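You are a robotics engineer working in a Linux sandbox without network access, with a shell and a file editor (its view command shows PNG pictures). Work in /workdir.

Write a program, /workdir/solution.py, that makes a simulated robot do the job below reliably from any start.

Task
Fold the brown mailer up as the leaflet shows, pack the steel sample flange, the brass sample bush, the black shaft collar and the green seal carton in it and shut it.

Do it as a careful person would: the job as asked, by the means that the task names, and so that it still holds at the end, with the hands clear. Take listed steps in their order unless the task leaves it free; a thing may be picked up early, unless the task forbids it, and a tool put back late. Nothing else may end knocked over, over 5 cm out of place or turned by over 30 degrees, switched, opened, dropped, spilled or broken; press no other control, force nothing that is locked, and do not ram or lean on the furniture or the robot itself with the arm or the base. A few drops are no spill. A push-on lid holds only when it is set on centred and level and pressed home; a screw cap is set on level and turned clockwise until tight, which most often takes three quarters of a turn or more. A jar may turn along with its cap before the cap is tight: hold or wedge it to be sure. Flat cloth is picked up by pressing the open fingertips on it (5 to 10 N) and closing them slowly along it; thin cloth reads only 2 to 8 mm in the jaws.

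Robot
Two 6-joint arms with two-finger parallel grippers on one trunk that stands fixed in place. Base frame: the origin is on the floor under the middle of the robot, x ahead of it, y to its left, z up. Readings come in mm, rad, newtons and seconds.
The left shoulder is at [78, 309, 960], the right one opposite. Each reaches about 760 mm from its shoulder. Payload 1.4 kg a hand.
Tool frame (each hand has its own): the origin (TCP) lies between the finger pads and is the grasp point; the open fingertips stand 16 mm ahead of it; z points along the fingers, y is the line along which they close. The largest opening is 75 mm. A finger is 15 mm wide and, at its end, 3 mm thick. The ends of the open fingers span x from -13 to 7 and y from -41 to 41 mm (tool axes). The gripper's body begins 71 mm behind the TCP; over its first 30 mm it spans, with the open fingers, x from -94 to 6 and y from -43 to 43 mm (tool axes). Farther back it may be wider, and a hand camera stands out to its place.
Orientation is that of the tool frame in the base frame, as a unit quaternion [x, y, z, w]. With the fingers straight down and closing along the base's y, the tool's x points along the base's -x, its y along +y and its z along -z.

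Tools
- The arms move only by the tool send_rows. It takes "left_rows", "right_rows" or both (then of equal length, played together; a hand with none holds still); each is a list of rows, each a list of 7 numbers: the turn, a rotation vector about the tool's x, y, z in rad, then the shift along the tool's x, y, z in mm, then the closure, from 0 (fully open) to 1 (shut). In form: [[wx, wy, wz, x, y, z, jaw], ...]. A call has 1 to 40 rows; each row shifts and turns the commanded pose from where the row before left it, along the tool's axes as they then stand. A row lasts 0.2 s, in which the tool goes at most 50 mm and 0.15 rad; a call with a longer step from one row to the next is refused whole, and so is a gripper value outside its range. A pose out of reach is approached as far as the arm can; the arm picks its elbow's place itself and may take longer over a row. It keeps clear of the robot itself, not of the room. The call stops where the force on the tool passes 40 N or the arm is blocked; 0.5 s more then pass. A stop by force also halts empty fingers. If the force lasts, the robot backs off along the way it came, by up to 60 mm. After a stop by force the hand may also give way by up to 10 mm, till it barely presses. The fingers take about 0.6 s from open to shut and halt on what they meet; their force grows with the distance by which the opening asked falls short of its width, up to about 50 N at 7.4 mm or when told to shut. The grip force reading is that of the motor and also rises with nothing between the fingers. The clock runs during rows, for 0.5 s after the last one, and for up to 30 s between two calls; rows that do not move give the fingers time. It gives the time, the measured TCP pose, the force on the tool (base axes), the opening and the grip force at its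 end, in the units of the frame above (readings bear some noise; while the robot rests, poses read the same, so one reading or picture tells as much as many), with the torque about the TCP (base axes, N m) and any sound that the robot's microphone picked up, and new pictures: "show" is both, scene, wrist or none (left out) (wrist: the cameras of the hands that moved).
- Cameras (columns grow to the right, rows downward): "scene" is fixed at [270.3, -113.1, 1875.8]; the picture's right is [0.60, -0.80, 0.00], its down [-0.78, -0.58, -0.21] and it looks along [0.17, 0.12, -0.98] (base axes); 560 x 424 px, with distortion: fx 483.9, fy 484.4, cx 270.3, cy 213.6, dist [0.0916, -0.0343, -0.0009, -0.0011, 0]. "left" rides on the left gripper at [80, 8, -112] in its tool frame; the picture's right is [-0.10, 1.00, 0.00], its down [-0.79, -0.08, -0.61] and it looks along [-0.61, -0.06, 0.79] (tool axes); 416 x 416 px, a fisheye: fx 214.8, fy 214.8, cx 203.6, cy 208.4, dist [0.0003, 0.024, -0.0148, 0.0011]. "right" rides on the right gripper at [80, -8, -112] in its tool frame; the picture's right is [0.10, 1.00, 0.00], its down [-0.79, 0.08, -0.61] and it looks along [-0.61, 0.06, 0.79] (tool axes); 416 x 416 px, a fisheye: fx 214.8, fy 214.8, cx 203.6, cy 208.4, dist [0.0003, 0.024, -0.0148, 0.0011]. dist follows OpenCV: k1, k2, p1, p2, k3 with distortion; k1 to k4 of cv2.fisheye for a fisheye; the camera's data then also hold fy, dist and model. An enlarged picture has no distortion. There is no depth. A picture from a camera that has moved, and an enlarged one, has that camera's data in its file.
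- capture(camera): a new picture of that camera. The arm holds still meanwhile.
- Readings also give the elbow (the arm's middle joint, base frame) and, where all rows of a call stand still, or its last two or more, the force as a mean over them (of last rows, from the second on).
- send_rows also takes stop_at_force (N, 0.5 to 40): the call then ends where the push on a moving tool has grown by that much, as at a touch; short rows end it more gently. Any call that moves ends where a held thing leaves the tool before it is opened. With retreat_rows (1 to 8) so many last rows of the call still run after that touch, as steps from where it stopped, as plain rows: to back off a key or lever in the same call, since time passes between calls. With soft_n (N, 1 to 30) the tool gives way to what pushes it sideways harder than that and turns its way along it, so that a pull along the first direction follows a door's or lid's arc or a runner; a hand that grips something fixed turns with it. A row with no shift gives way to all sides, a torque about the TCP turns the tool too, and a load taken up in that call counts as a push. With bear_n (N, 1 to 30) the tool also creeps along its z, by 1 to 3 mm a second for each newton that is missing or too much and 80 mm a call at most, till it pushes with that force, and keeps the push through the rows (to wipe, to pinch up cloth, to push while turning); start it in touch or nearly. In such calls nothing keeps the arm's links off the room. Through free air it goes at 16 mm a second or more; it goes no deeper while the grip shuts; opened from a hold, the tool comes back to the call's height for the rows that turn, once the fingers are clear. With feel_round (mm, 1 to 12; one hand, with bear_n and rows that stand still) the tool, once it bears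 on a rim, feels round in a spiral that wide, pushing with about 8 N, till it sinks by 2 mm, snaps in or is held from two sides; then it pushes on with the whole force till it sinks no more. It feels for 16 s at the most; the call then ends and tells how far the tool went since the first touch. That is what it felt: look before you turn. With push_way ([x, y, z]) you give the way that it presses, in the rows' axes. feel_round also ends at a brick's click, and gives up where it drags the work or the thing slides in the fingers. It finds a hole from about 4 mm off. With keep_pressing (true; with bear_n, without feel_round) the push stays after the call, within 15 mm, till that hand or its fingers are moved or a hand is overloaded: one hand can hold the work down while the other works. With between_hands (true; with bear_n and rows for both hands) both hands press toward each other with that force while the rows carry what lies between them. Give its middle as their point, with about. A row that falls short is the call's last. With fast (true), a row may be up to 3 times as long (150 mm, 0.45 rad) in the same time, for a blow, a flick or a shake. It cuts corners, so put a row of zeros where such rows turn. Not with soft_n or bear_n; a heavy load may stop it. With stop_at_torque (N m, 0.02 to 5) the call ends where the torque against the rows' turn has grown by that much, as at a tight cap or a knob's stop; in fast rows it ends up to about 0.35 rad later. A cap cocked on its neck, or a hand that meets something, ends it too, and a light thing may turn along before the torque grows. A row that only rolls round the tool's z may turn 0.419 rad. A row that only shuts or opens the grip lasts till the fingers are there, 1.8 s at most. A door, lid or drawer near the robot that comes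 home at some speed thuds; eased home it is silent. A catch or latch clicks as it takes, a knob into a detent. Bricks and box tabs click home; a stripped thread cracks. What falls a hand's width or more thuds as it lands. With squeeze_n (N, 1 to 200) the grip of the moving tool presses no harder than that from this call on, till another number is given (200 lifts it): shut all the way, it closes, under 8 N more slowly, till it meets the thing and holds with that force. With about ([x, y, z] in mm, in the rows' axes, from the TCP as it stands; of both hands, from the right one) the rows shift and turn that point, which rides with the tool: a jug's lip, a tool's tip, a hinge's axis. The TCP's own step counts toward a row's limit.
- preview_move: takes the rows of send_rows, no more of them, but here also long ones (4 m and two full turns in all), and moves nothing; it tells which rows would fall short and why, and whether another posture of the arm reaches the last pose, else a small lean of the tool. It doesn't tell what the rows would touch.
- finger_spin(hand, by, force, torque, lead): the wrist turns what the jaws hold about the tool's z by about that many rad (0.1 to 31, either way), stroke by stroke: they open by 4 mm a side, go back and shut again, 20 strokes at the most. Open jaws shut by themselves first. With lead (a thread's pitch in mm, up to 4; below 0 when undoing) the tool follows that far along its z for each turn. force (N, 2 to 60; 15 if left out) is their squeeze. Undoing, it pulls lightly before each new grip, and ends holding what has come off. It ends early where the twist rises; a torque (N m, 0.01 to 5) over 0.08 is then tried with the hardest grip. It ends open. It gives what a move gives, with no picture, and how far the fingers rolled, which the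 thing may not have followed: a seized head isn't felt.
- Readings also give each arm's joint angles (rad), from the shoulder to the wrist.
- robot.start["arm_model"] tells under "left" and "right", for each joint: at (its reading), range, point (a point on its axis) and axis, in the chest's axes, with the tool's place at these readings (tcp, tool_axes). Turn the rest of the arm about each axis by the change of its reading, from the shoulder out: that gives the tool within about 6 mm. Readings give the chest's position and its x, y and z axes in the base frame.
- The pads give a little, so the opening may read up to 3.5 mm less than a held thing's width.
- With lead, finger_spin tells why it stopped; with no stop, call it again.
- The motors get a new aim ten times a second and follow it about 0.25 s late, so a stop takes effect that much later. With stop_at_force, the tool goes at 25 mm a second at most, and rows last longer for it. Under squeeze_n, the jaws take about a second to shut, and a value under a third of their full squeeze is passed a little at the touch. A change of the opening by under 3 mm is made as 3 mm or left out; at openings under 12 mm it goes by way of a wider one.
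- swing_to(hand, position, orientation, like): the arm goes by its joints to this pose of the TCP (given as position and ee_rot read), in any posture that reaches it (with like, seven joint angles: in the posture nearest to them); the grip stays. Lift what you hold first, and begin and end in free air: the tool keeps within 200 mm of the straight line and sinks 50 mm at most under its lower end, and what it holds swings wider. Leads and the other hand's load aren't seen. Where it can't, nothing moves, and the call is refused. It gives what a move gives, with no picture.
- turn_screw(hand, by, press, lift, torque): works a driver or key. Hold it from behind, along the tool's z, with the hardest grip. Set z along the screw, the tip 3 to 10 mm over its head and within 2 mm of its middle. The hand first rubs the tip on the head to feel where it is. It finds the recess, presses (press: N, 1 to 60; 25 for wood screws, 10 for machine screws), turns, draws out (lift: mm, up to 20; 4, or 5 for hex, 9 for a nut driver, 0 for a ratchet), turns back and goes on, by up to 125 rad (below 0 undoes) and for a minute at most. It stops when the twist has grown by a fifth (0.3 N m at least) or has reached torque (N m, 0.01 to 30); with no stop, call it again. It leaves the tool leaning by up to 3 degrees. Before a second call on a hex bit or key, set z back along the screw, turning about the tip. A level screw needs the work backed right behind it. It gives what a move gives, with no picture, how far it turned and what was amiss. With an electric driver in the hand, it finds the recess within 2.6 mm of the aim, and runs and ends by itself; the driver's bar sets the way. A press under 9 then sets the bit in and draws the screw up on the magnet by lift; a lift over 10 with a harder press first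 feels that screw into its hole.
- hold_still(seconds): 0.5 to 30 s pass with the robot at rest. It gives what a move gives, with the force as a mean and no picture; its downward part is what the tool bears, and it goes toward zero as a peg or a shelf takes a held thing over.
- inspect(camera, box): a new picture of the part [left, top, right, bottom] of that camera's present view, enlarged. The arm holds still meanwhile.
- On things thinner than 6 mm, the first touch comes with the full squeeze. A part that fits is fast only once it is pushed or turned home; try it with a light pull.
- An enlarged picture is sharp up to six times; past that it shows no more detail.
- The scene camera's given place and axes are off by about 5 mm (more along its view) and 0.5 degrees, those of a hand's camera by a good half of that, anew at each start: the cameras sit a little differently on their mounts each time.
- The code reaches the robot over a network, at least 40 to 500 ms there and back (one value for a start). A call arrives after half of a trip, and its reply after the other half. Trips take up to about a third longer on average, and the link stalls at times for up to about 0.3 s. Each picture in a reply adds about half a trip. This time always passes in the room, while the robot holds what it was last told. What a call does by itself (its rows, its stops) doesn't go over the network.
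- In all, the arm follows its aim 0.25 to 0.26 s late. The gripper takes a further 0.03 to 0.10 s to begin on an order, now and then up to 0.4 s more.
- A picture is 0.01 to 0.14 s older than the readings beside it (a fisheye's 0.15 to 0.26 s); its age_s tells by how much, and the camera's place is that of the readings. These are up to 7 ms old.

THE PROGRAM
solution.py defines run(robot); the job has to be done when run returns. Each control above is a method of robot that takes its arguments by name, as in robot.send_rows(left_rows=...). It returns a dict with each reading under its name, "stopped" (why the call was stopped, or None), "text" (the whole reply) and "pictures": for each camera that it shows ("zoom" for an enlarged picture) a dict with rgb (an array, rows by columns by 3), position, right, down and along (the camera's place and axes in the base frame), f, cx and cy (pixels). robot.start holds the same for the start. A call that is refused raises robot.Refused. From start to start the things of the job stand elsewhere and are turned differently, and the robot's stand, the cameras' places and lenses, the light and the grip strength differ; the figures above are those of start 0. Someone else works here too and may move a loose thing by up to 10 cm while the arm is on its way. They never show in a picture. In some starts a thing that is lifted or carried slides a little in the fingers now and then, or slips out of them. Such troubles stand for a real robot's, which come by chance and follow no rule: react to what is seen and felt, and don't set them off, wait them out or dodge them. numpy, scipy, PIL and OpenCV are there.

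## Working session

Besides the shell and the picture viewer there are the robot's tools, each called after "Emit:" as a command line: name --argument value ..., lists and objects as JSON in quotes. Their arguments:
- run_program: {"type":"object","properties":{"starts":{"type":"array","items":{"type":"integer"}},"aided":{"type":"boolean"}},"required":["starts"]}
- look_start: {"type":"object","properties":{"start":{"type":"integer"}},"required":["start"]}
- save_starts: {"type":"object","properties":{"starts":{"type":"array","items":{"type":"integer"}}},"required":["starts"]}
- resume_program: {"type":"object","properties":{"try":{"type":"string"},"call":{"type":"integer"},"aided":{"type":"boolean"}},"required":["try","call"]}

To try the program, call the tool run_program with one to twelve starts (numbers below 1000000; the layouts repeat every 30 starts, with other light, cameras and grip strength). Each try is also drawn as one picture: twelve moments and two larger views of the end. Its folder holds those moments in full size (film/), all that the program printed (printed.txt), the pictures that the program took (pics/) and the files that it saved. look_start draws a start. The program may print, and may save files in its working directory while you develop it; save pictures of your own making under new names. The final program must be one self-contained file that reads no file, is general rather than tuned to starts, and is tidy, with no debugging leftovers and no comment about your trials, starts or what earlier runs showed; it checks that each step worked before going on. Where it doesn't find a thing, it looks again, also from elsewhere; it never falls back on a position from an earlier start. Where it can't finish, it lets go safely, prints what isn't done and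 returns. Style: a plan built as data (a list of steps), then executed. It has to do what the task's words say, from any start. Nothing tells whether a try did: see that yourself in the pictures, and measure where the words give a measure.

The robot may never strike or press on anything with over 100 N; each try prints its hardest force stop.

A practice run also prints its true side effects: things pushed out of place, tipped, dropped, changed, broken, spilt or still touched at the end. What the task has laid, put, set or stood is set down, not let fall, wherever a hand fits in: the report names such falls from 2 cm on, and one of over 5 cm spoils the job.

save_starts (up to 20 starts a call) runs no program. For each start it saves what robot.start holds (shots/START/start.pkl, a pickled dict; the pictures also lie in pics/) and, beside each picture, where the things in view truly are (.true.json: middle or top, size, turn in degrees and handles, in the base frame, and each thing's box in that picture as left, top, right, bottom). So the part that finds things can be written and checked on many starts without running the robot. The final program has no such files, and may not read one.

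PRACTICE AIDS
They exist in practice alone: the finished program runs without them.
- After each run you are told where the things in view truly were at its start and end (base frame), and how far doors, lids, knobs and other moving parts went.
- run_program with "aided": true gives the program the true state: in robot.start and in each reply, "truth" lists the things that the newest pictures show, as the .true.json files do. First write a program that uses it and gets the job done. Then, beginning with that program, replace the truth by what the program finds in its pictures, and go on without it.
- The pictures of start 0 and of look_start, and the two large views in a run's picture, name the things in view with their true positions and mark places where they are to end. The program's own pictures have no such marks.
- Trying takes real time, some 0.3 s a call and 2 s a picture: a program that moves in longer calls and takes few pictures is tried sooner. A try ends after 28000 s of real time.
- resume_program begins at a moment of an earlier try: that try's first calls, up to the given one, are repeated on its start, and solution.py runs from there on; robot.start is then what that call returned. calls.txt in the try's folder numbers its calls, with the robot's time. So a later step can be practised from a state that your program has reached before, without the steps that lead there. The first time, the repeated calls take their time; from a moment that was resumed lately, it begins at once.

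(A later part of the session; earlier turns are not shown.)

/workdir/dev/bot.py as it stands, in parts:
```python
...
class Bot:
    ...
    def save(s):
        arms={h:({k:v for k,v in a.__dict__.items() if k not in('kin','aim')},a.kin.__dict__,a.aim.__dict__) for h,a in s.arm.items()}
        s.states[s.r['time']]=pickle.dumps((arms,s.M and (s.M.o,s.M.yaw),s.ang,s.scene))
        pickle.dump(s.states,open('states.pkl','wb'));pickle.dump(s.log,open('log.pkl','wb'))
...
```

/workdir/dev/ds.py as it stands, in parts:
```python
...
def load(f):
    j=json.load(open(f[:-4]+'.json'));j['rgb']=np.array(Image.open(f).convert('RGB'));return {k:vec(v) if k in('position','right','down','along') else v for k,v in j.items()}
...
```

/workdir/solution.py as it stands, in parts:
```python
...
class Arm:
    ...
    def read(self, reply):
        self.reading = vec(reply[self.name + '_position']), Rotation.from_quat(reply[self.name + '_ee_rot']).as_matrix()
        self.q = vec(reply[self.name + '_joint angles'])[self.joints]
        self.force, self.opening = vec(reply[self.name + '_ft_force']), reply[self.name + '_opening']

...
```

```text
truly, at the start (base frame, mm): brown mailer middle [535.0, -125.0, 721.0], turned 49.0 degrees; steel sample flange middle [460.0, 132.0, 729.0], turned -83.0 degrees; brown mailer inside top [532.0, -122.0, 723.0], turned 49.0 degrees; brass sample bush middle [578.0, 81.0, 730.0], turned 38.0 degrees; black shaft collar middle [578.0, -409.0, 729.0], turned 104.0 degrees; green seal carton middle [491.0, -465.0, 729.0], turned 131.0 degrees; brown mailer left inner wall middle [413.0, -265.0, 721.0], turned to -0.0 degrees (shut 90.0, open 0.0); brown mailer left wall top middle [433.0, -241.0, 721.0], turned to -0.0 degrees (shut 90.0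, open 0.0); brown mailer left outer wall middle [455.0, -217.0, 721.0], turned to -0.0 degrees (shut 90.0, open 0.0); brown mailer left back ear middle [402.0, -157.0, 721.0], turned to 0.0 degrees (shut 90.0, open 0.0); brown mailer left front ear middle [521.0, -261.0, 721.0], turned to -0.0 degrees (shut 90.0, open 0.0); brown mailer left lid wing middle [347.0, -97.0, 721.0], turned to 0.0 degrees (shut 90.0, open 0.0); brown mailer back wall middle [474.0, -72.0, 721.0], turned to -0.0 degrees (shut 90.0, open 0.0); brown mailer front wall middle [596.0, -177.0, 721.0], turned to 0.0 degrees (shut 90.0, open 0.0); brown mailer lid middle [415.0, -20.0, 721.0], turned to -0.0 degrees (shut 90.0, open 0.0); brown mailer tuck flap middle [358.0, 29.0, 721.0], turned to -0.0 degrees (shut 90.0, open 0.0)
truly, at the end (base frame, mm): brown mailer left wall top middle [388.0, 93.0, 779.0], turned to 91.8 degrees (shut 90.0, open 0.0); brown mailer right wall top middle [387.0, -87.0, 779.0], turned to 91.7 degrees (shut 90.0, open 0.0); brown mailer left lid wing middle [389.0, 83.0, 756.0], turned to 93.7 degrees (shut 90.0, open 0.0); brown mailer right lid wing middle [388.0, -78.0, 756.0], turned to 93.7 degrees (shut 90.0, open 0.0); brown mailer left outer wall middle [388.0, 96.0, 751.0], turned to 89.5 degrees (shut 90.0, open 0.0); brown mailer left inner wall middle [388.0, 89.0, 751.0], turned to 87.5 degrees (shut 90.0, open 0.0); brown mailer right outer wall middle [387.0, -91.0, 751.0], turned to 89.5 degrees (shut 90.0, open 0.0); brown mailer right inner wall middle [387.0, -84.0, 751.0], turned to 87.6 degrees (shut 90.0, open 0.0); brown mailer lid middle [388.0, 3.0, 777.0], turned to 91.4 degrees (shut 90.0, open 0.0); brown mailer front wall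 middle [336.0, 3.0, 750.0], turned to 89.1 degrees (shut 90.0, open 0.0); brown mailer back wall middle [438.0, 2.0, 751.0], turned to 91.3 degrees (shut 90.0, open 0.0)
truly, parts that move: brown mailer left inner wall turns from 90 (shut) to 0 (open) degrees: -0 at the start, -0 to 109.6 on the way, 87.5 at the end; brown mailer left wall top turns from 90 (shut) to 0 (open) degrees: -0 at the start, -0 to 98.4 on the way, 91.8 at the end; brown mailer left outer wall turns from 90 (shut) to 0 (open) degrees: -0 at the start, -0 to 90.5 on the way, 89.5 at the end; brown mailer left back ear turns from 90 (shut) to 0 (open) degrees: 0 at the start, -23.6 to 158.6 on the way, 89.5 at the end; brown mailer left front ear turns from 90 (shut) to 0 (open) degrees: -0 at the start, -28 to 160.6 on the way, 89.4 at the end; brown mailer left lid wing turns from 90 (shut) to 0 (open) degrees: 0 at the start, -2.6 to 172 on the way, 93.7 at the end; brown mailer back wall turns from 90 (shut) to 0 (open) degrees: -0 at the start, -0.1 to 146.3 on the way, 91.3 at the end; brown mailer front wall turns from 90 (shut) to 0 (open) degrees: 0 at the start, 0 to 148.5 on the way, 89.1 at the end
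Could not clear the left of the table: a move was stopped: stopped in row 11 (left hand): the held thing left the tool; the commanded pose is now the measured one.
The mailer is folded, packed and shut.

start 141: the program ran to its end; ended at 1175 s after 594 calls; force stops 0; side effects: none; picture: runs/079_start141/film.png
truly, at the start (base frame, mm): brown mailer middle [436.0, 30.0, 721.0], turned -104.0 degrees; steel sample flange middle [446.0, 288.0, 729.0], turned -107.0 degrees; brown mailer inside top [440.0, 29.0, 723.0], turned -104.0 degrees; brass sample bush middle [573.0, 208.0, 730.0], turned 119.0 degrees; black shaft collar middle [524.0, -455.0, 729.0], turned -19.0 degrees; green seal carton middle [594.0, -201.0, 729.0], turned -25.0 degrees; brown mailer left front ear middle [387.0, 158.0, 721.0], turned to -0.0 degrees (shut 90.0, open 0.0); brown mailer left wall top middle [474.0, 180.0, 721.0], turned to -0.0 degrees (shut 90.0, open 0.0); brown mailer left inner wall middle [482.0, 210.0, 721.0], turned to -0.0 degrees (shut 90.0, open 0.0); brown mailer left outer wall middle [466.0, 148.0, 721.0], turned to -0.0 degrees (shut 90.0, open 0.0); brown mailer front wall middle [358.0, 49.0, 721.0], turned to 0.0 degrees (shut 90.0, open 0.0); brown mailer left back ear middle [540.0, 119.0, 721.0], turned to 0.0 degrees (shut 90.0, open 0.0); brown mailer back wall middle [514.0, 10.0, 721.0], turned to -0.0 degrees (shut 90.0, open 0.0); brown mailer left lid wing middle [616.0, 91.0, 721.0], turned to 0.0 degrees (shut 90.0, open 0.0); brown mailer right front ear middle [332.0, -60.0, 721.0], turned to -0.0 degrees (shut 90.0, open 0.0); brown mailer lid middle [591.0, -9.0, 721.0], turned to -0.0 degrees (shut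 90.0, open 0.0)
truly, at the end (base frame, mm): brown mailer left wall top middle [416.0, 88.0, 779.0], turned to 91.8 degrees (shut 90.0, open 0.0); brown mailer right wall top middle [408.0, -92.0, 780.0], turned to 89.4 degrees (shut 90.0, open 0.0); brown mailer left lid wing middle [417.0, 79.0, 756.0], turned to 92.9 degrees (shut 90.0, open 0.0); brown mailer right lid wing middle [409.0, -82.0, 756.0], turned to 94.3 degrees (shut 90.0, open 0.0); brown mailer left outer wall middle [416.0, 92.0, 751.0], turned to 89.5 degrees (shut 90.0, open 0.0); brown mailer left inner wall middle [416.0, 84.0, 751.0], turned to 87.5 degrees (shut 90.0, open 0.0); brown mailer right outer wall middle [408.0, -95.0, 751.0], turned to 89.5 degrees (shut 90.0, open 0.0); brown mailer right inner wall middle [408.0, -88.0, 751.0], turned to 89.9 degrees (shut 90.0, open 0.0); brown mailer lid middle [412.0, -2.0, 777.0], turned to 91.4 degrees (shut 90.0, open 0.0); brown mailer front wall middle [360.0, 0.0, 750.0], turned to 89.1 degrees (shut 90.0, open 0.0); brown mailer back wall middle [463.0, -4.0, 751.0], turned to 91.3 degrees (shut 90.0, open 0.0)
truly, parts that move: brown mailer left front ear turns from 90 (shut) to 0 (open) degrees: -0 at the start, -27.8 to 161 on the way, 89.4 at the end; brown mailer left wall top turns from 90 (shut) to 0 (open) degrees: -0 at the start, -0 to 99.1 on the way, 91.8 at the end; brown mailer left inner wall turns from 90 (shut) to 0 (open) degrees: -0 at the start, -0 to 109.4 on the way, 87.5 at the end; brown mailer left outer wall turns from 90 (shut) to 0 (open) degrees: -0 at the start, -0 to 90.5 on the way, 89.5 at the end; brown mailer front wall turns from 90 (shut) to 0 (open) degrees: 0 at the start, 0 to 148 on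 the way, 89.1 at the end; brown mailer left back ear turns from 90 (shut) to 0 (open) degrees: 0 at the start, -14.5 to 162.1 on the way, 89.5 at the end; brown mailer back wall turns from 90 (shut) to 0 (open) degrees: -0 at the start, -0 to 143.1 on the way, 91.3 at the end; brown mailer left lid wing turns from 90 (shut) to 0 (open) degrees: 0 at the start, -2.6 to 171.6 on the way, 92.9 at the end
The mailer is folded, packed and shut.

start 142: the program ran to its end; ended at 1116 s after 617 calls; force stops 0; side effects: none; picture: runs/079_start142/film.png
truly, at the start (base frame, mm): brown mailer middle [480.0, -49.0, 721.0], turned 35.0 degrees; steel sample flange middle [552.0, 299.0, 729.0], turned -51.0 degrees; brown mailer inside top [478.0, -45.0, 723.0], turned 35.0 degrees; brass sample bush middle [357.0, 329.0, 730.0], turned -48.0 degrees; black shaft collar middle [374.0, -241.0, 729.0], turned 33.0 degrees; green seal carton middle [594.0, -240.0, 729.0], turned -100.0 degrees; brown mailer left wall top middle [353.0, -138.0, 721.0], turned to -0.0 degrees (shut 90.0, open 0.0); brown mailer left inner wall middle [327.0, -156.0, 721.0], turned to -0.0 degrees (shut 90.0, open 0.0); brown mailer left back ear middle [342.0, -49.0, 721.0], turned to 0.0 degrees (shut 90.0, open 0.0); brown mailer left outer wall middle [380.0, -119.0, 721.0], turned to -0.0 degrees (shut 90.0, open 0.0); brown mailer tuck flap middle [345.0, 143.0, 721.0], turned to -0.0 degrees (shut 90.0, open 0.0); brown mailer lid middle [388.0, 82.0, 721.0], turned to -0.0 degrees (shut 90.0, open 0.0); brown mailer left lid wing middle [304.0, 23.0, 721.0], turned to 0.0 degrees (shut 90.0, open 0.0); brown mailer left front ear middle [433.0, -178.0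, 721.0], turned to -0.0 degrees (shut 90.0, open 0.0); brown mailer back wall middle [434.0, 17.0, 721.0], turned to -0.0 degrees (shut 90.0, open 0.0); brown mailer right lid wing middle [472.0, 141.0, 721.0], turned to 0.0 degrees (shut 90.0, open 0.0)
truly, at the end (base frame, mm): brown mailer right wall top middle [399.0, -87.0, 779.0], turned to 91.2 degrees (shut 90.0, open 0.0); brown mailer left wall top middle [407.0, 93.0, 779.0], turned to 91.5 degrees (shut 90.0, open 0.0); brown mailer right lid wing middle [400.0, -78.0, 756.0], turned to 94.0 degrees (shut 90.0, open 0.0); brown mailer left lid wing middle [407.0, 83.0, 756.0], turned to 93.9 degrees (shut 90.0, open 0.0); brown mailer right outer wall middle [398.0, -90.0, 751.0], turned to 89.5 degrees (shut 90.0, open 0.0); brown mailer right inner wall middle [399.0, -83.0, 751.0], turned to 88.1 degrees (shut 90.0, open 0.0); brown mailer left outer wall middle [407.0, 96.0, 751.0], turned to 89.5 degrees (shut 90.0, open 0.0); brown mailer left inner wall middle [407.0, 89.0, 751.0], turned to 87.8 degrees (shut 90.0, open 0.0); brown mailer lid middle [403.0, 3.0, 777.0], turned to 91.4 degrees (shut 90.0, open 0.0); brown mailer front wall middle [351.0, 5.0, 750.0], turned to 89.1 degrees (shut 90.0, open 0.0); brown mailer back wall middle [453.0, 1.0, 751.0], turned to 91.3 degrees (shut 90.0, open 0.0)
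truly, parts that move: brown mailer left wall top turns from 90 (shut) to 0 (open) degrees: -0 at the start, -0.1 to 98.7 on the way, 91.5 at the end; brown mailer left inner wall turns from 90 (shut) to 0 (open) degrees: -0 at the start, -0 to 109 on the way, 87.8 at the end; brown mailer left back ear turns from 90 (shut) to 0 (open) degrees: 0 at the start, -17.5 to 164.3 on the way, 89.5 at the end; brown mailer left outer wall turns from 90 (shut) to 0 (open) degrees: -0 at the start, -0 to 90.6 on the way, 89.5 at the end; brown mailer tuck flap turns from 90 (shut) to 0 (open) degrees: -0 at the start, -0.9 to 118.1 on the way, 88.2 at the end; brown mailer lid turns from 90 (shut) to 0 (open) degrees: -0 at the start, -18.2 to 91.4 on the way, 91.4 at the end; brown mailer left lid wing turns from 90 (shut) to 0 (open) degrees: 0 at the start, -2.6 to 169 on the way, 93.9 at the end; brown mailer left front ear turns from 90 (shut) to 0 (open) degrees: -0 at the start, -28.5 to 161.1 on the way, 89.4 at the end
Could not clear the left of the table: the brass sample bush is not in the fingers.
The mailer is folded, packed and shut.

start 144: the program ran to its end; ended at 1084 s after 607 calls; force stops 0; side effects: none; picture: runs/079_start144/film.png
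truly, at the start (base frame, mm): brown mailer middle [473.0, -49.0, 721.0], turned -91.0 degrees; steel sample flange middle [593.0, 198.0, 729.0], turned -28.0 degrees; brown mailer inside top [477.0, -49.0, 723.0], turned -91.0 degrees; brass sample bush middle [677.0, 139.0, 730.0], turned -61.0 degrees; black shaft collar middle [437.0, -379.0, 729.0], turned -39.0 degrees; green seal carton middle [636.0, -343.0, 729.0], turned -45.0 degrees; brown mailer left front ear middle [395.0, 64.0, 721.0], turned to -0.0 degrees (shut 90.0, open 0.0); brown mailer left wall top middle [475.0, 106.0, 721.0], turned to -0.0 degrees (shut 90.0, open 0.0); brown mailer left inner wall middle [475.0, 137.0, 721.0], turned to -0.0 degrees (shut 90.0, open 0.0); brown mailer left outer wall middle [474.0, 73.0, 721.0], turned to -0.0 degrees (shut 90.0, open 0.0); brown mailer front wall middle [392.0, -48.0, 721.0], turned to 0.0 degrees (shut 90.0, open 0.0); brown mailer left back ear middle [553.0, 62.0, 721.0], turned to 0.0 degrees (shut 90.0, open 0.0); brown mailer right front ear middle [392.0, -161.0, 721.0], turned to -0.0 degrees (shut 90.0, open 0.0); brown mailer back wall middle [553.0, -50.0, 721.0], turned to -0.0 degrees (shut 90.0, open 0.0); brown mailer left lid wing middle [634.0, 51.0, 721.0], turned to 0.0 degrees (shut 90.0, open 0.0); brown mailer right outer wall middle [471.0, -172.0, 721.0], turned to -0.0 degrees (shut 90.0, open 0.0)
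truly, at the end (base frame, mm): brown mailer right wall top middle [420.0, -94.0, 779.0], turned to 91.5 degrees (shut 90.0, open 0.0); brown mailer left wall top middle [410.0, 86.0, 779.0], turned to 92.0 degrees (shut 90.0, open 0.0); brown mailer right lid wing middle [420.0, -85.0, 756.0], turned to 93.1 degrees (shut 90.0, open 0.0); brown mailer left lid wing middle [412.0, 77.0, 756.0], turned to 92.9 degrees (shut 90.0, open 0.0); brown mailer right outer wall middle [420.0, -97.0, 751.0], turned to 89.5 degrees (shut 90.0, open 0.0); brown mailer right inner wall middle [420.0, -90.0, 751.0], turned to 87.7 degrees (shut 90.0, open 0.0); brown mailer left outer wall middle [410.0, 89.0, 751.0], turned to 89.5 degrees (shut 90.0, open 0.0); brown mailer left inner wall middle [410.0, 82.0, 751.0], turned to 87.3 degrees (shut 90.0, open 0.0); brown mailer lid middle [415.0, -4.0, 777.0], turned to 91.4 degrees (shut 90.0, open 0.0); brown mailer front wall middle [363.0, -7.0, 750.0], turned to 89.1 degrees (shut 90.0, open 0.0); brown mailer back wall middle [466.0, -1.0, 751.0], turned to 91.3 degrees (shut 90.0, open 0.0)
truly, parts that move: brown mailer left front ear turns from 90 (shut) to 0 (open) degrees: -0 at the start, -27.8 to 161 on the way, 89.4 at the end; brown mailer left wall top turns from 90 (shut) to 0 (open) degrees: -0 at the start, -0 to 99 on the way, 92 at the end; brown mailer left inner wall turns from 90 (shut) to 0 (open) degrees: -0 at the start, -0 to 109.7 on the way, 87.3 at the end; brown mailer left outer wall turns from 90 (shut) to 0 (open) degrees: -0 at the start, -1 to 90.5 on the way, 89.5 at the end; brown mailer front wall turns from 90 (shut) to 0 (open) degrees: 0 at the start, 0 to 148.3 on the way, 89.1 at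 the end; brown mailer left back ear turns from 90 (shut) to 0 (open) degrees: 0 at the start, -17.9 to 161.6 on the way, 89.5 at the end; brown mailer right front ear turns from 90 (shut) to 0 (open) degrees: -0 at the start, -27.8 to 161.1 on the way, 89.4 at the end; brown mailer back wall turns from 90 (shut) to 0 (open) degrees: -0 at the start, -0.1 to 144.1 on the way, 91.3 at the end
The mailer is folded, packed and shut.

start 146: the program ran to its end; ended at 1076 s after 608 calls; force stops 0; side effects: none; picture: runs/079_start146/film.png
truly, at the start (base frame, mm): brown mailer middle [476.0, 19.0, 721.0], turned -80.0 degrees; steel sample flange middle [460.0, 326.0, 729.0], turned 106.0 degrees; brown mailer inside top [480.0, 19.0, 723.0], turned -80.0 degrees; brass sample bush middle [355.0, 495.0, 730.0], turned -35.0 degrees; black shaft collar middle [561.0, -292.0, 729.0], turned 108.0 degrees; green seal carton middle [417.0, -241.0, 729.0], turned -32.0 degrees; brown mailer right front ear middle [417.0, -106.0, 721.0], turned to -0.0 degrees (shut 90.0, open 0.0); brown mailer front wall middle [397.0, 5.0, 721.0], turned to 0.0 degrees (shut 90.0, open 0.0); brown mailer left inner wall middle [444.0, 202.0, 721.0], turned to -0.0 degrees (shut 90.0, open 0.0); brown mailer left front ear middle [379.0, 116.0, 721.0], turned to -0.0 degrees (shut 90.0, open 0.0); brown mailer left wall top middle [449.0, 171.0, 721.0], turned to -0.0 degrees (shut 90.0, open 0.0); brown mailer right outer wall middle [496.0, -102.0, 721.0], turned to -0.0 degrees (shut 90.0, open 0.0); brown mailer right wall top middle [502.0, -134.0, 721.0], turned to -0.0 degrees (shut 90.0, open 0.0); brown mailer left outer wall middle [455.0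, 139.0, 721.0], turned to -0.0 degrees (shut 90.0, open 0.0); brown mailer right inner wall middle [507.0, -165.0, 721.0], turned to -0.0 degrees (shut 90.0, open 0.0); brown mailer left back ear middle [534.0, 143.0, 721.0], turned to 0.0 degrees (shut 90.0, open 0.0)
truly, at the end (base frame, mm): brown mailer right wall top middle [412.0, -95.0, 779.0], turned to 91.4 degrees (shut 90.0, open 0.0); brown mailer left wall top middle [419.0, 86.0, 779.0], turned to 91.9 degrees (shut 90.0, open 0.0); brown mailer right lid wing middle [414.0, -85.0, 756.0], turned to 94.3 degrees (shut 90.0, open 0.0); brown mailer left lid wing middle [420.0, 76.0, 756.0], turned to 92.8 degrees (shut 90.0, open 0.0); brown mailer right outer wall middle [412.0, -98.0, 751.0], turned to 89.5 degrees (shut 90.0, open 0.0); brown mailer right inner wall middle [412.0, -91.0, 751.0], turned to 87.9 degrees (shut 90.0, open 0.0); brown mailer left outer wall middle [419.0, 89.0, 751.0], turned to 89.5 degrees (shut 90.0, open 0.0); brown mailer left inner wall middle [419.0, 82.0, 751.0], turned to 87.4 degrees (shut 90.0, open 0.0); brown mailer lid middle [416.0, -5.0, 777.0], turned to 91.3 degrees (shut 90.0, open 0.0); brown mailer front wall middle [364.0, -3.0, 750.0], turned to 89.1 degrees (shut 90.0, open 0.0); brown mailer back wall middle [467.0, -6.0, 751.0], turned to 91.3 degrees (shut 90.0, open 0.0)
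truly, parts that move: brown mailer right front ear turns from 90 (shut) to 0 (open) degrees: -0 at the start, -29.1 to 161.3 on the way, 89.4 at the end; brown mailer front wall turns from 90 (shut) to 0 (open) degrees: 0 at the start, 0 to 148.7 on the way, 89.1 at the end; brown mailer left inner wall turns from 90 (shut) to 0 (open) degrees: -0 at the start, -0 to 109.1 on the way, 87.4 at the end; brown mailer left front ear turns from 90 (shut) to 0 (open) degrees: -0 at the start, -29.1 to 160.9 on the way, 89.4 at the end; brown mailer left wall top turns from 90 (shut) to 0 (open) degrees: -0 at the start, -0 to 98.2 on the way, 91.9 at the end; brown mailer right outer wall turns from 90 (shut) to 0 (open) degrees: -0 at the start, -0 to 90.5 on the way, 89.5 at the end; brown mailer right wall top turns from 90 (shut) to 0 (open) degrees: -0 at the start, -0 to 94.6 on the way, 91.4 at the end; brown mailer left outer wall turns from 90 (shut) to 0 (open) degrees: -0 at the start, -0 to 90.5 on the way, 89.5 at the end
The mailer is folded, packed and shut.

start 149: the program ran to its end; ended at 1236 s after 633 calls; force stops 0; side effects: none; picture: runs/079_start149/film.png
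truly, at the start (base frame, mm): brown mailer middle [392.0, 78.0, 721.0], turned -119.0 degrees; steel sample flange middle [537.0, 280.0, 729.0], turned -29.0 degrees; brown mailer inside top [395.0, 76.0, 723.0], turned -119.0 degrees; brass sample bush middle [669.0, 253.0, 730.0], turned 177.0 degrees; black shaft collar middle [603.0, -142.0, 729.0], turned 94.0 degrees; green seal carton middle [411.0, -196.0, 729.0], turned -154.0 degrees; brown mailer right back ear middle [406.0, -59.0, 721.0], turned to 0.0 degrees (shut 90.0, open 0.0); brown mailer right inner wall middle [300.0, -84.0, 721.0], turned to -0.0 degrees (shut 90.0, open 0.0); brown mailer right wall top middle [316.0, -57.0, 721.0], turned to -0.0 degrees (shut 90.0, open 0.0); brown mailer right outer wall middle [332.0, -29.0, 721.0], turned to -0.0 degrees (shut 90.0, open 0.0); brown mailer right lid wing middle [480.0, -90.0, 721.0], turned to 0.0 degrees (shut 90.0, open 0.0); brown mailer left front ear middle [378.0, 215.0, 721.0], turned to -0.0 degrees (shut 90.0, open 0.0); brown mailer right front ear middle [268.0, 19.0, 721.0], turned to -0.0 degrees (shut 90.0, open 0.0); brown mailer front wall middle [322.0, 117.0, 721.0], turned to 0.0 degrees (shut 90.0, open 0.0); brown mailer back wall middle [462.0, 38.0, 721.0], turned to -0.0 degrees (shut 90.0, open 0.0); brown mailer left outer wall middle [452.0, 185.0, 721.0], turned to -0.0 degrees (shut 90.0, open 0.0)
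truly, at the end (base frame, mm): brown mailer left wall top middle [400.0, 97.0, 779.0], turned to 91.3 degrees (shut 90.0, open 0.0); brown mailer right wall top middle [394.0, -83.0, 779.0], turned to 91.6 degrees (shut 90.0, open 0.0); brown mailer left lid wing middle [400.0, 88.0, 756.0], turned to 94.0 degrees (shut 90.0, open 0.0); brown mailer right lid wing middle [395.0, -73.0, 756.0], turned to 94.6 degrees (shut 90.0, open 0.0); brown mailer left outer wall middle [400.0, 101.0, 751.0], turned to 89.5 degrees (shut 90.0, open 0.0); brown mailer left inner wall middle [400.0, 94.0, 751.0], turned to 87.9 degrees (shut 90.0, open 0.0); brown mailer right outer wall middle [394.0, -86.0, 751.0], turned to 89.5 degrees (shut 90.0, open 0.0); brown mailer right inner wall middle [394.0, -79.0, 751.0], turned to 87.7 degrees (shut 90.0, open 0.0); brown mailer lid middle [397.0, 7.0, 777.0], turned to 91.4 degrees (shut 90.0, open 0.0); brown mailer front wall middle [345.0, 9.0, 750.0], turned to 89.1 degrees (shut 90.0, open 0.0); brown mailer back wall middle [448.0, 6.0, 751.0], turned to 91.3 degrees (shut 90.0, open 0.0)
truly, parts that move: brown mailer right back ear turns from 90 (shut) to 0 (open) degrees: 0 at the start, -14.7 to 161.3 on the way, 89.4 at the end; brown mailer right inner wall turns from 90 (shut) to 0 (open) degrees: -0 at the start, -0 to 108.9 on the way, 87.7 at the end; brown mailer right wall top turns from 90 (shut) to 0 (open) degrees: -0 at the start, -0 to 98.1 on the way, 91.6 at the end; brown mailer right outer wall turns from 90 (shut) to 0 (open) degrees: -0 at the start, -0 to 90.5 on the way, 89.5 at the end; brown mailer right lid wing turns from 90 (shut) to 0 (open) degrees: 0 at the start, -3.2 to 172 on the way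, 94.6 at the end; brown mailer left front ear turns from 90 (shut) to 0 (open) degrees: -0 at the start, -30.5 to 160.7 on the way, 89.4 at the end; brown mailer right front ear turns from 90 (shut) to 0 (open) degrees: -0 at the start, -30.5 to 160.3 on the way, 89.4 at the end; brown mailer front wall turns from 90 (shut) to 0 (open) degrees: 0 at the start, 0 to 149 on the way, 89.1 at the end
Could not pack the steel sample flange: a move was stopped: stopped in row 3 (left hand): the held thing left the tool; the commanded pose is now the measured one.
The mailer is folded, packed and shut.
```

```bash
cd /workdir; md5sum solution.py bak/solution_079.py; ls runs/079_start139 runs/079_start139/film; python3 - <<'E'
import glob,json,numpy as np
from PIL import Image,ImageDraw
import importlib.util
sp=importlib.util.spec_from_file_location('s','/workdir/solution.py');S=importlib.util.module_from_spec(sp);sp.loader.exec_module(S)
W=Image.new('RGB',(4*330,3*300))
for i,d in enumerate(sorted(glob.glob('runs/079_*'))):
    # the right hand's pictures from its viewing place; the fifth from the end is taken after packing, with the lid open
    F=[f for f in sorted(glob.glob(d+'/pics/*_right.png')) if '/000_' not in f]
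    V=[f for f in F if (lambda p:p[2]>960 and -260<p[1]<0)(json.load(open(f[:-4]+'.json'))['position'])]
    f=V[-6];im=Image.open(f).convert('RGB').crop((90,10,330,228)).resize((330,300),Image.LANCZOS)
    ImageDraw.Draw(im).text((4,4),d[-3:]+' '+f.split('/')[-1],fill=(255,0,0));W.paste(im,(i%4*330,i//4*300))
W.save('/tmp/a.png')
E
```

```text
59faaa7b84d4694eca00a23ed2dcd14a  solution.py
59faaa7b84d4694eca00a23ed2dcd14a  bak/solution_079.py
runs/079_start139:
calls.txt
film
film.png
pics
printed.txt
solution.py

runs/079_start139/film:
00_0s.png
01_37s.png
02_92s.png
03_128s.png
04_188s.png
05_262s.png
06_403s.png
07_557s.png
08_690s.png
09_810s.png
10_1000s.png
11_1153s.png
```

View /tmp/a.png

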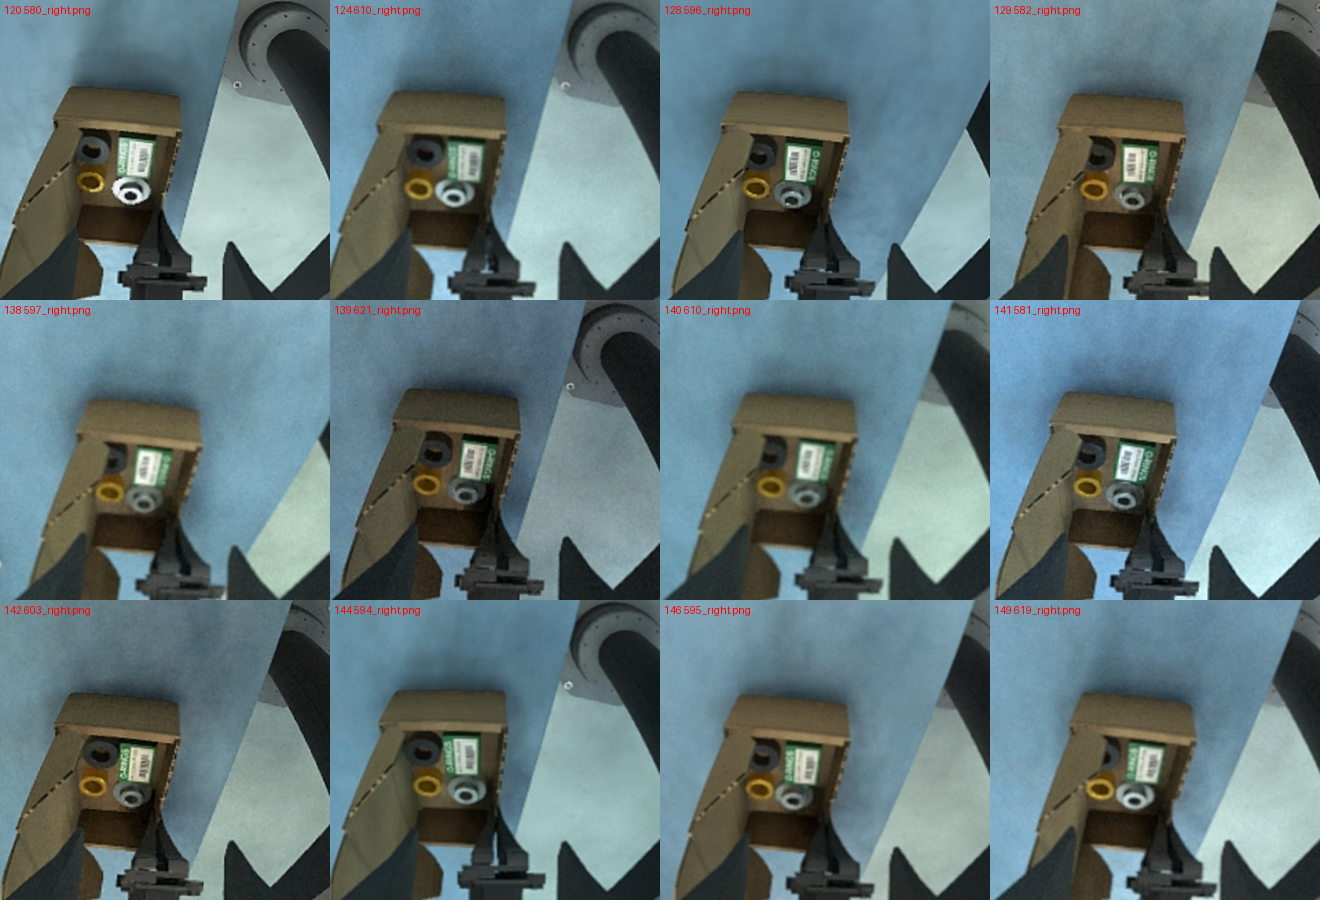

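View /workdir/runs/079_start139/film.png

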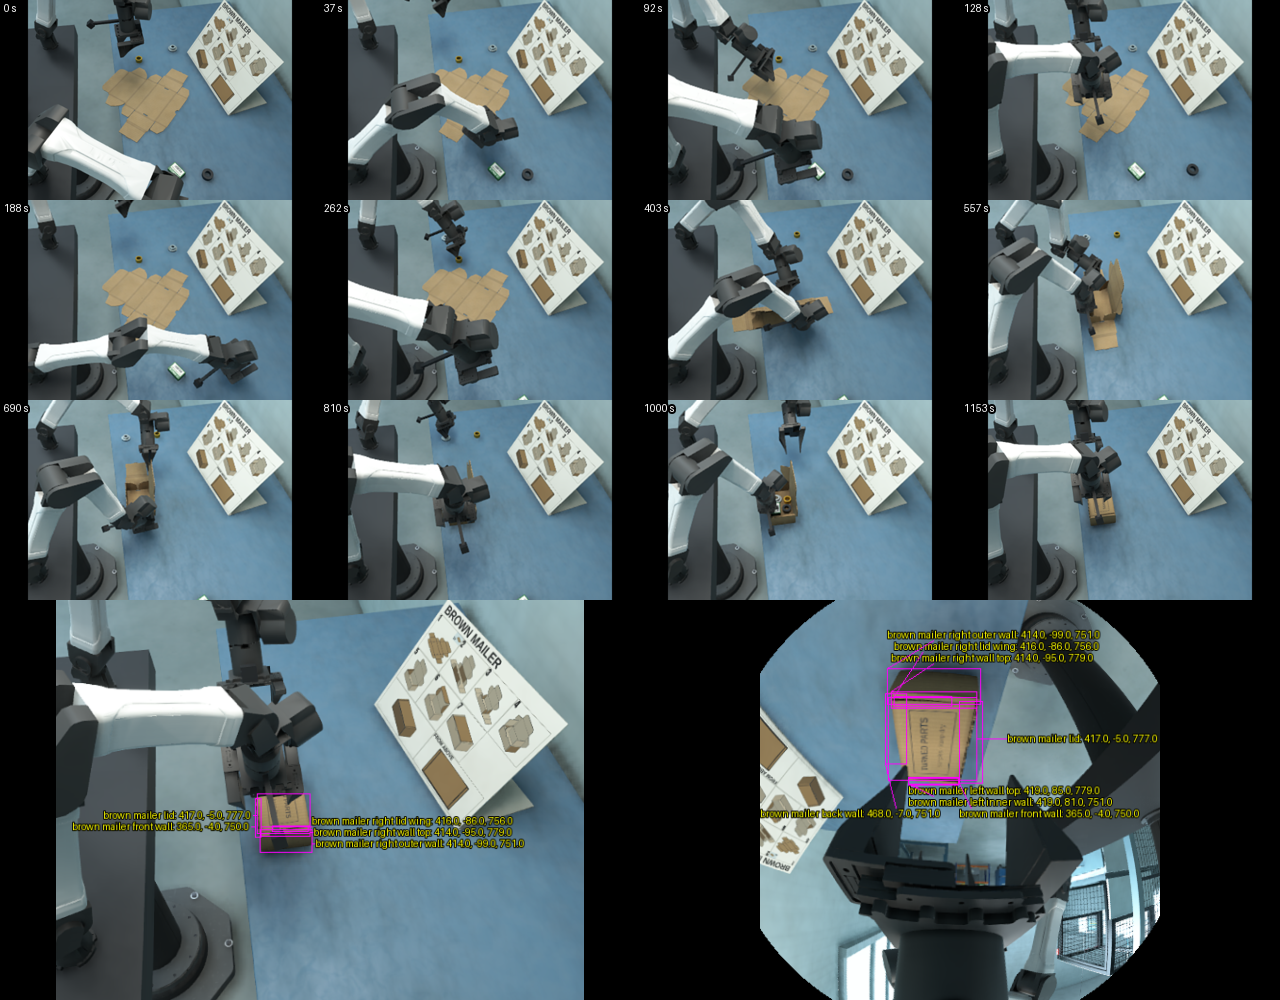

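```bash
cd /workdir && md5sum solution.py bak/solution_079.py && python3 -c "import ast;ast.parse(open('solution.py').read());print('ok')" && wc -l solution.py && grep -nE "open\(|pickle|truth|np\.load|imread|imwrite" solution.py; ls -d */ | head -30
```

```text
59faaa7b84d4694eca00a23ed2dcd14a  solution.py
59faaa7b84d4694eca00a23ed2dcd14a  bak/solution_079.py
ok
1783 solution.py
__pycache__/
bak/
dev/
pics/
runs/
shots/
src/
start0/
```

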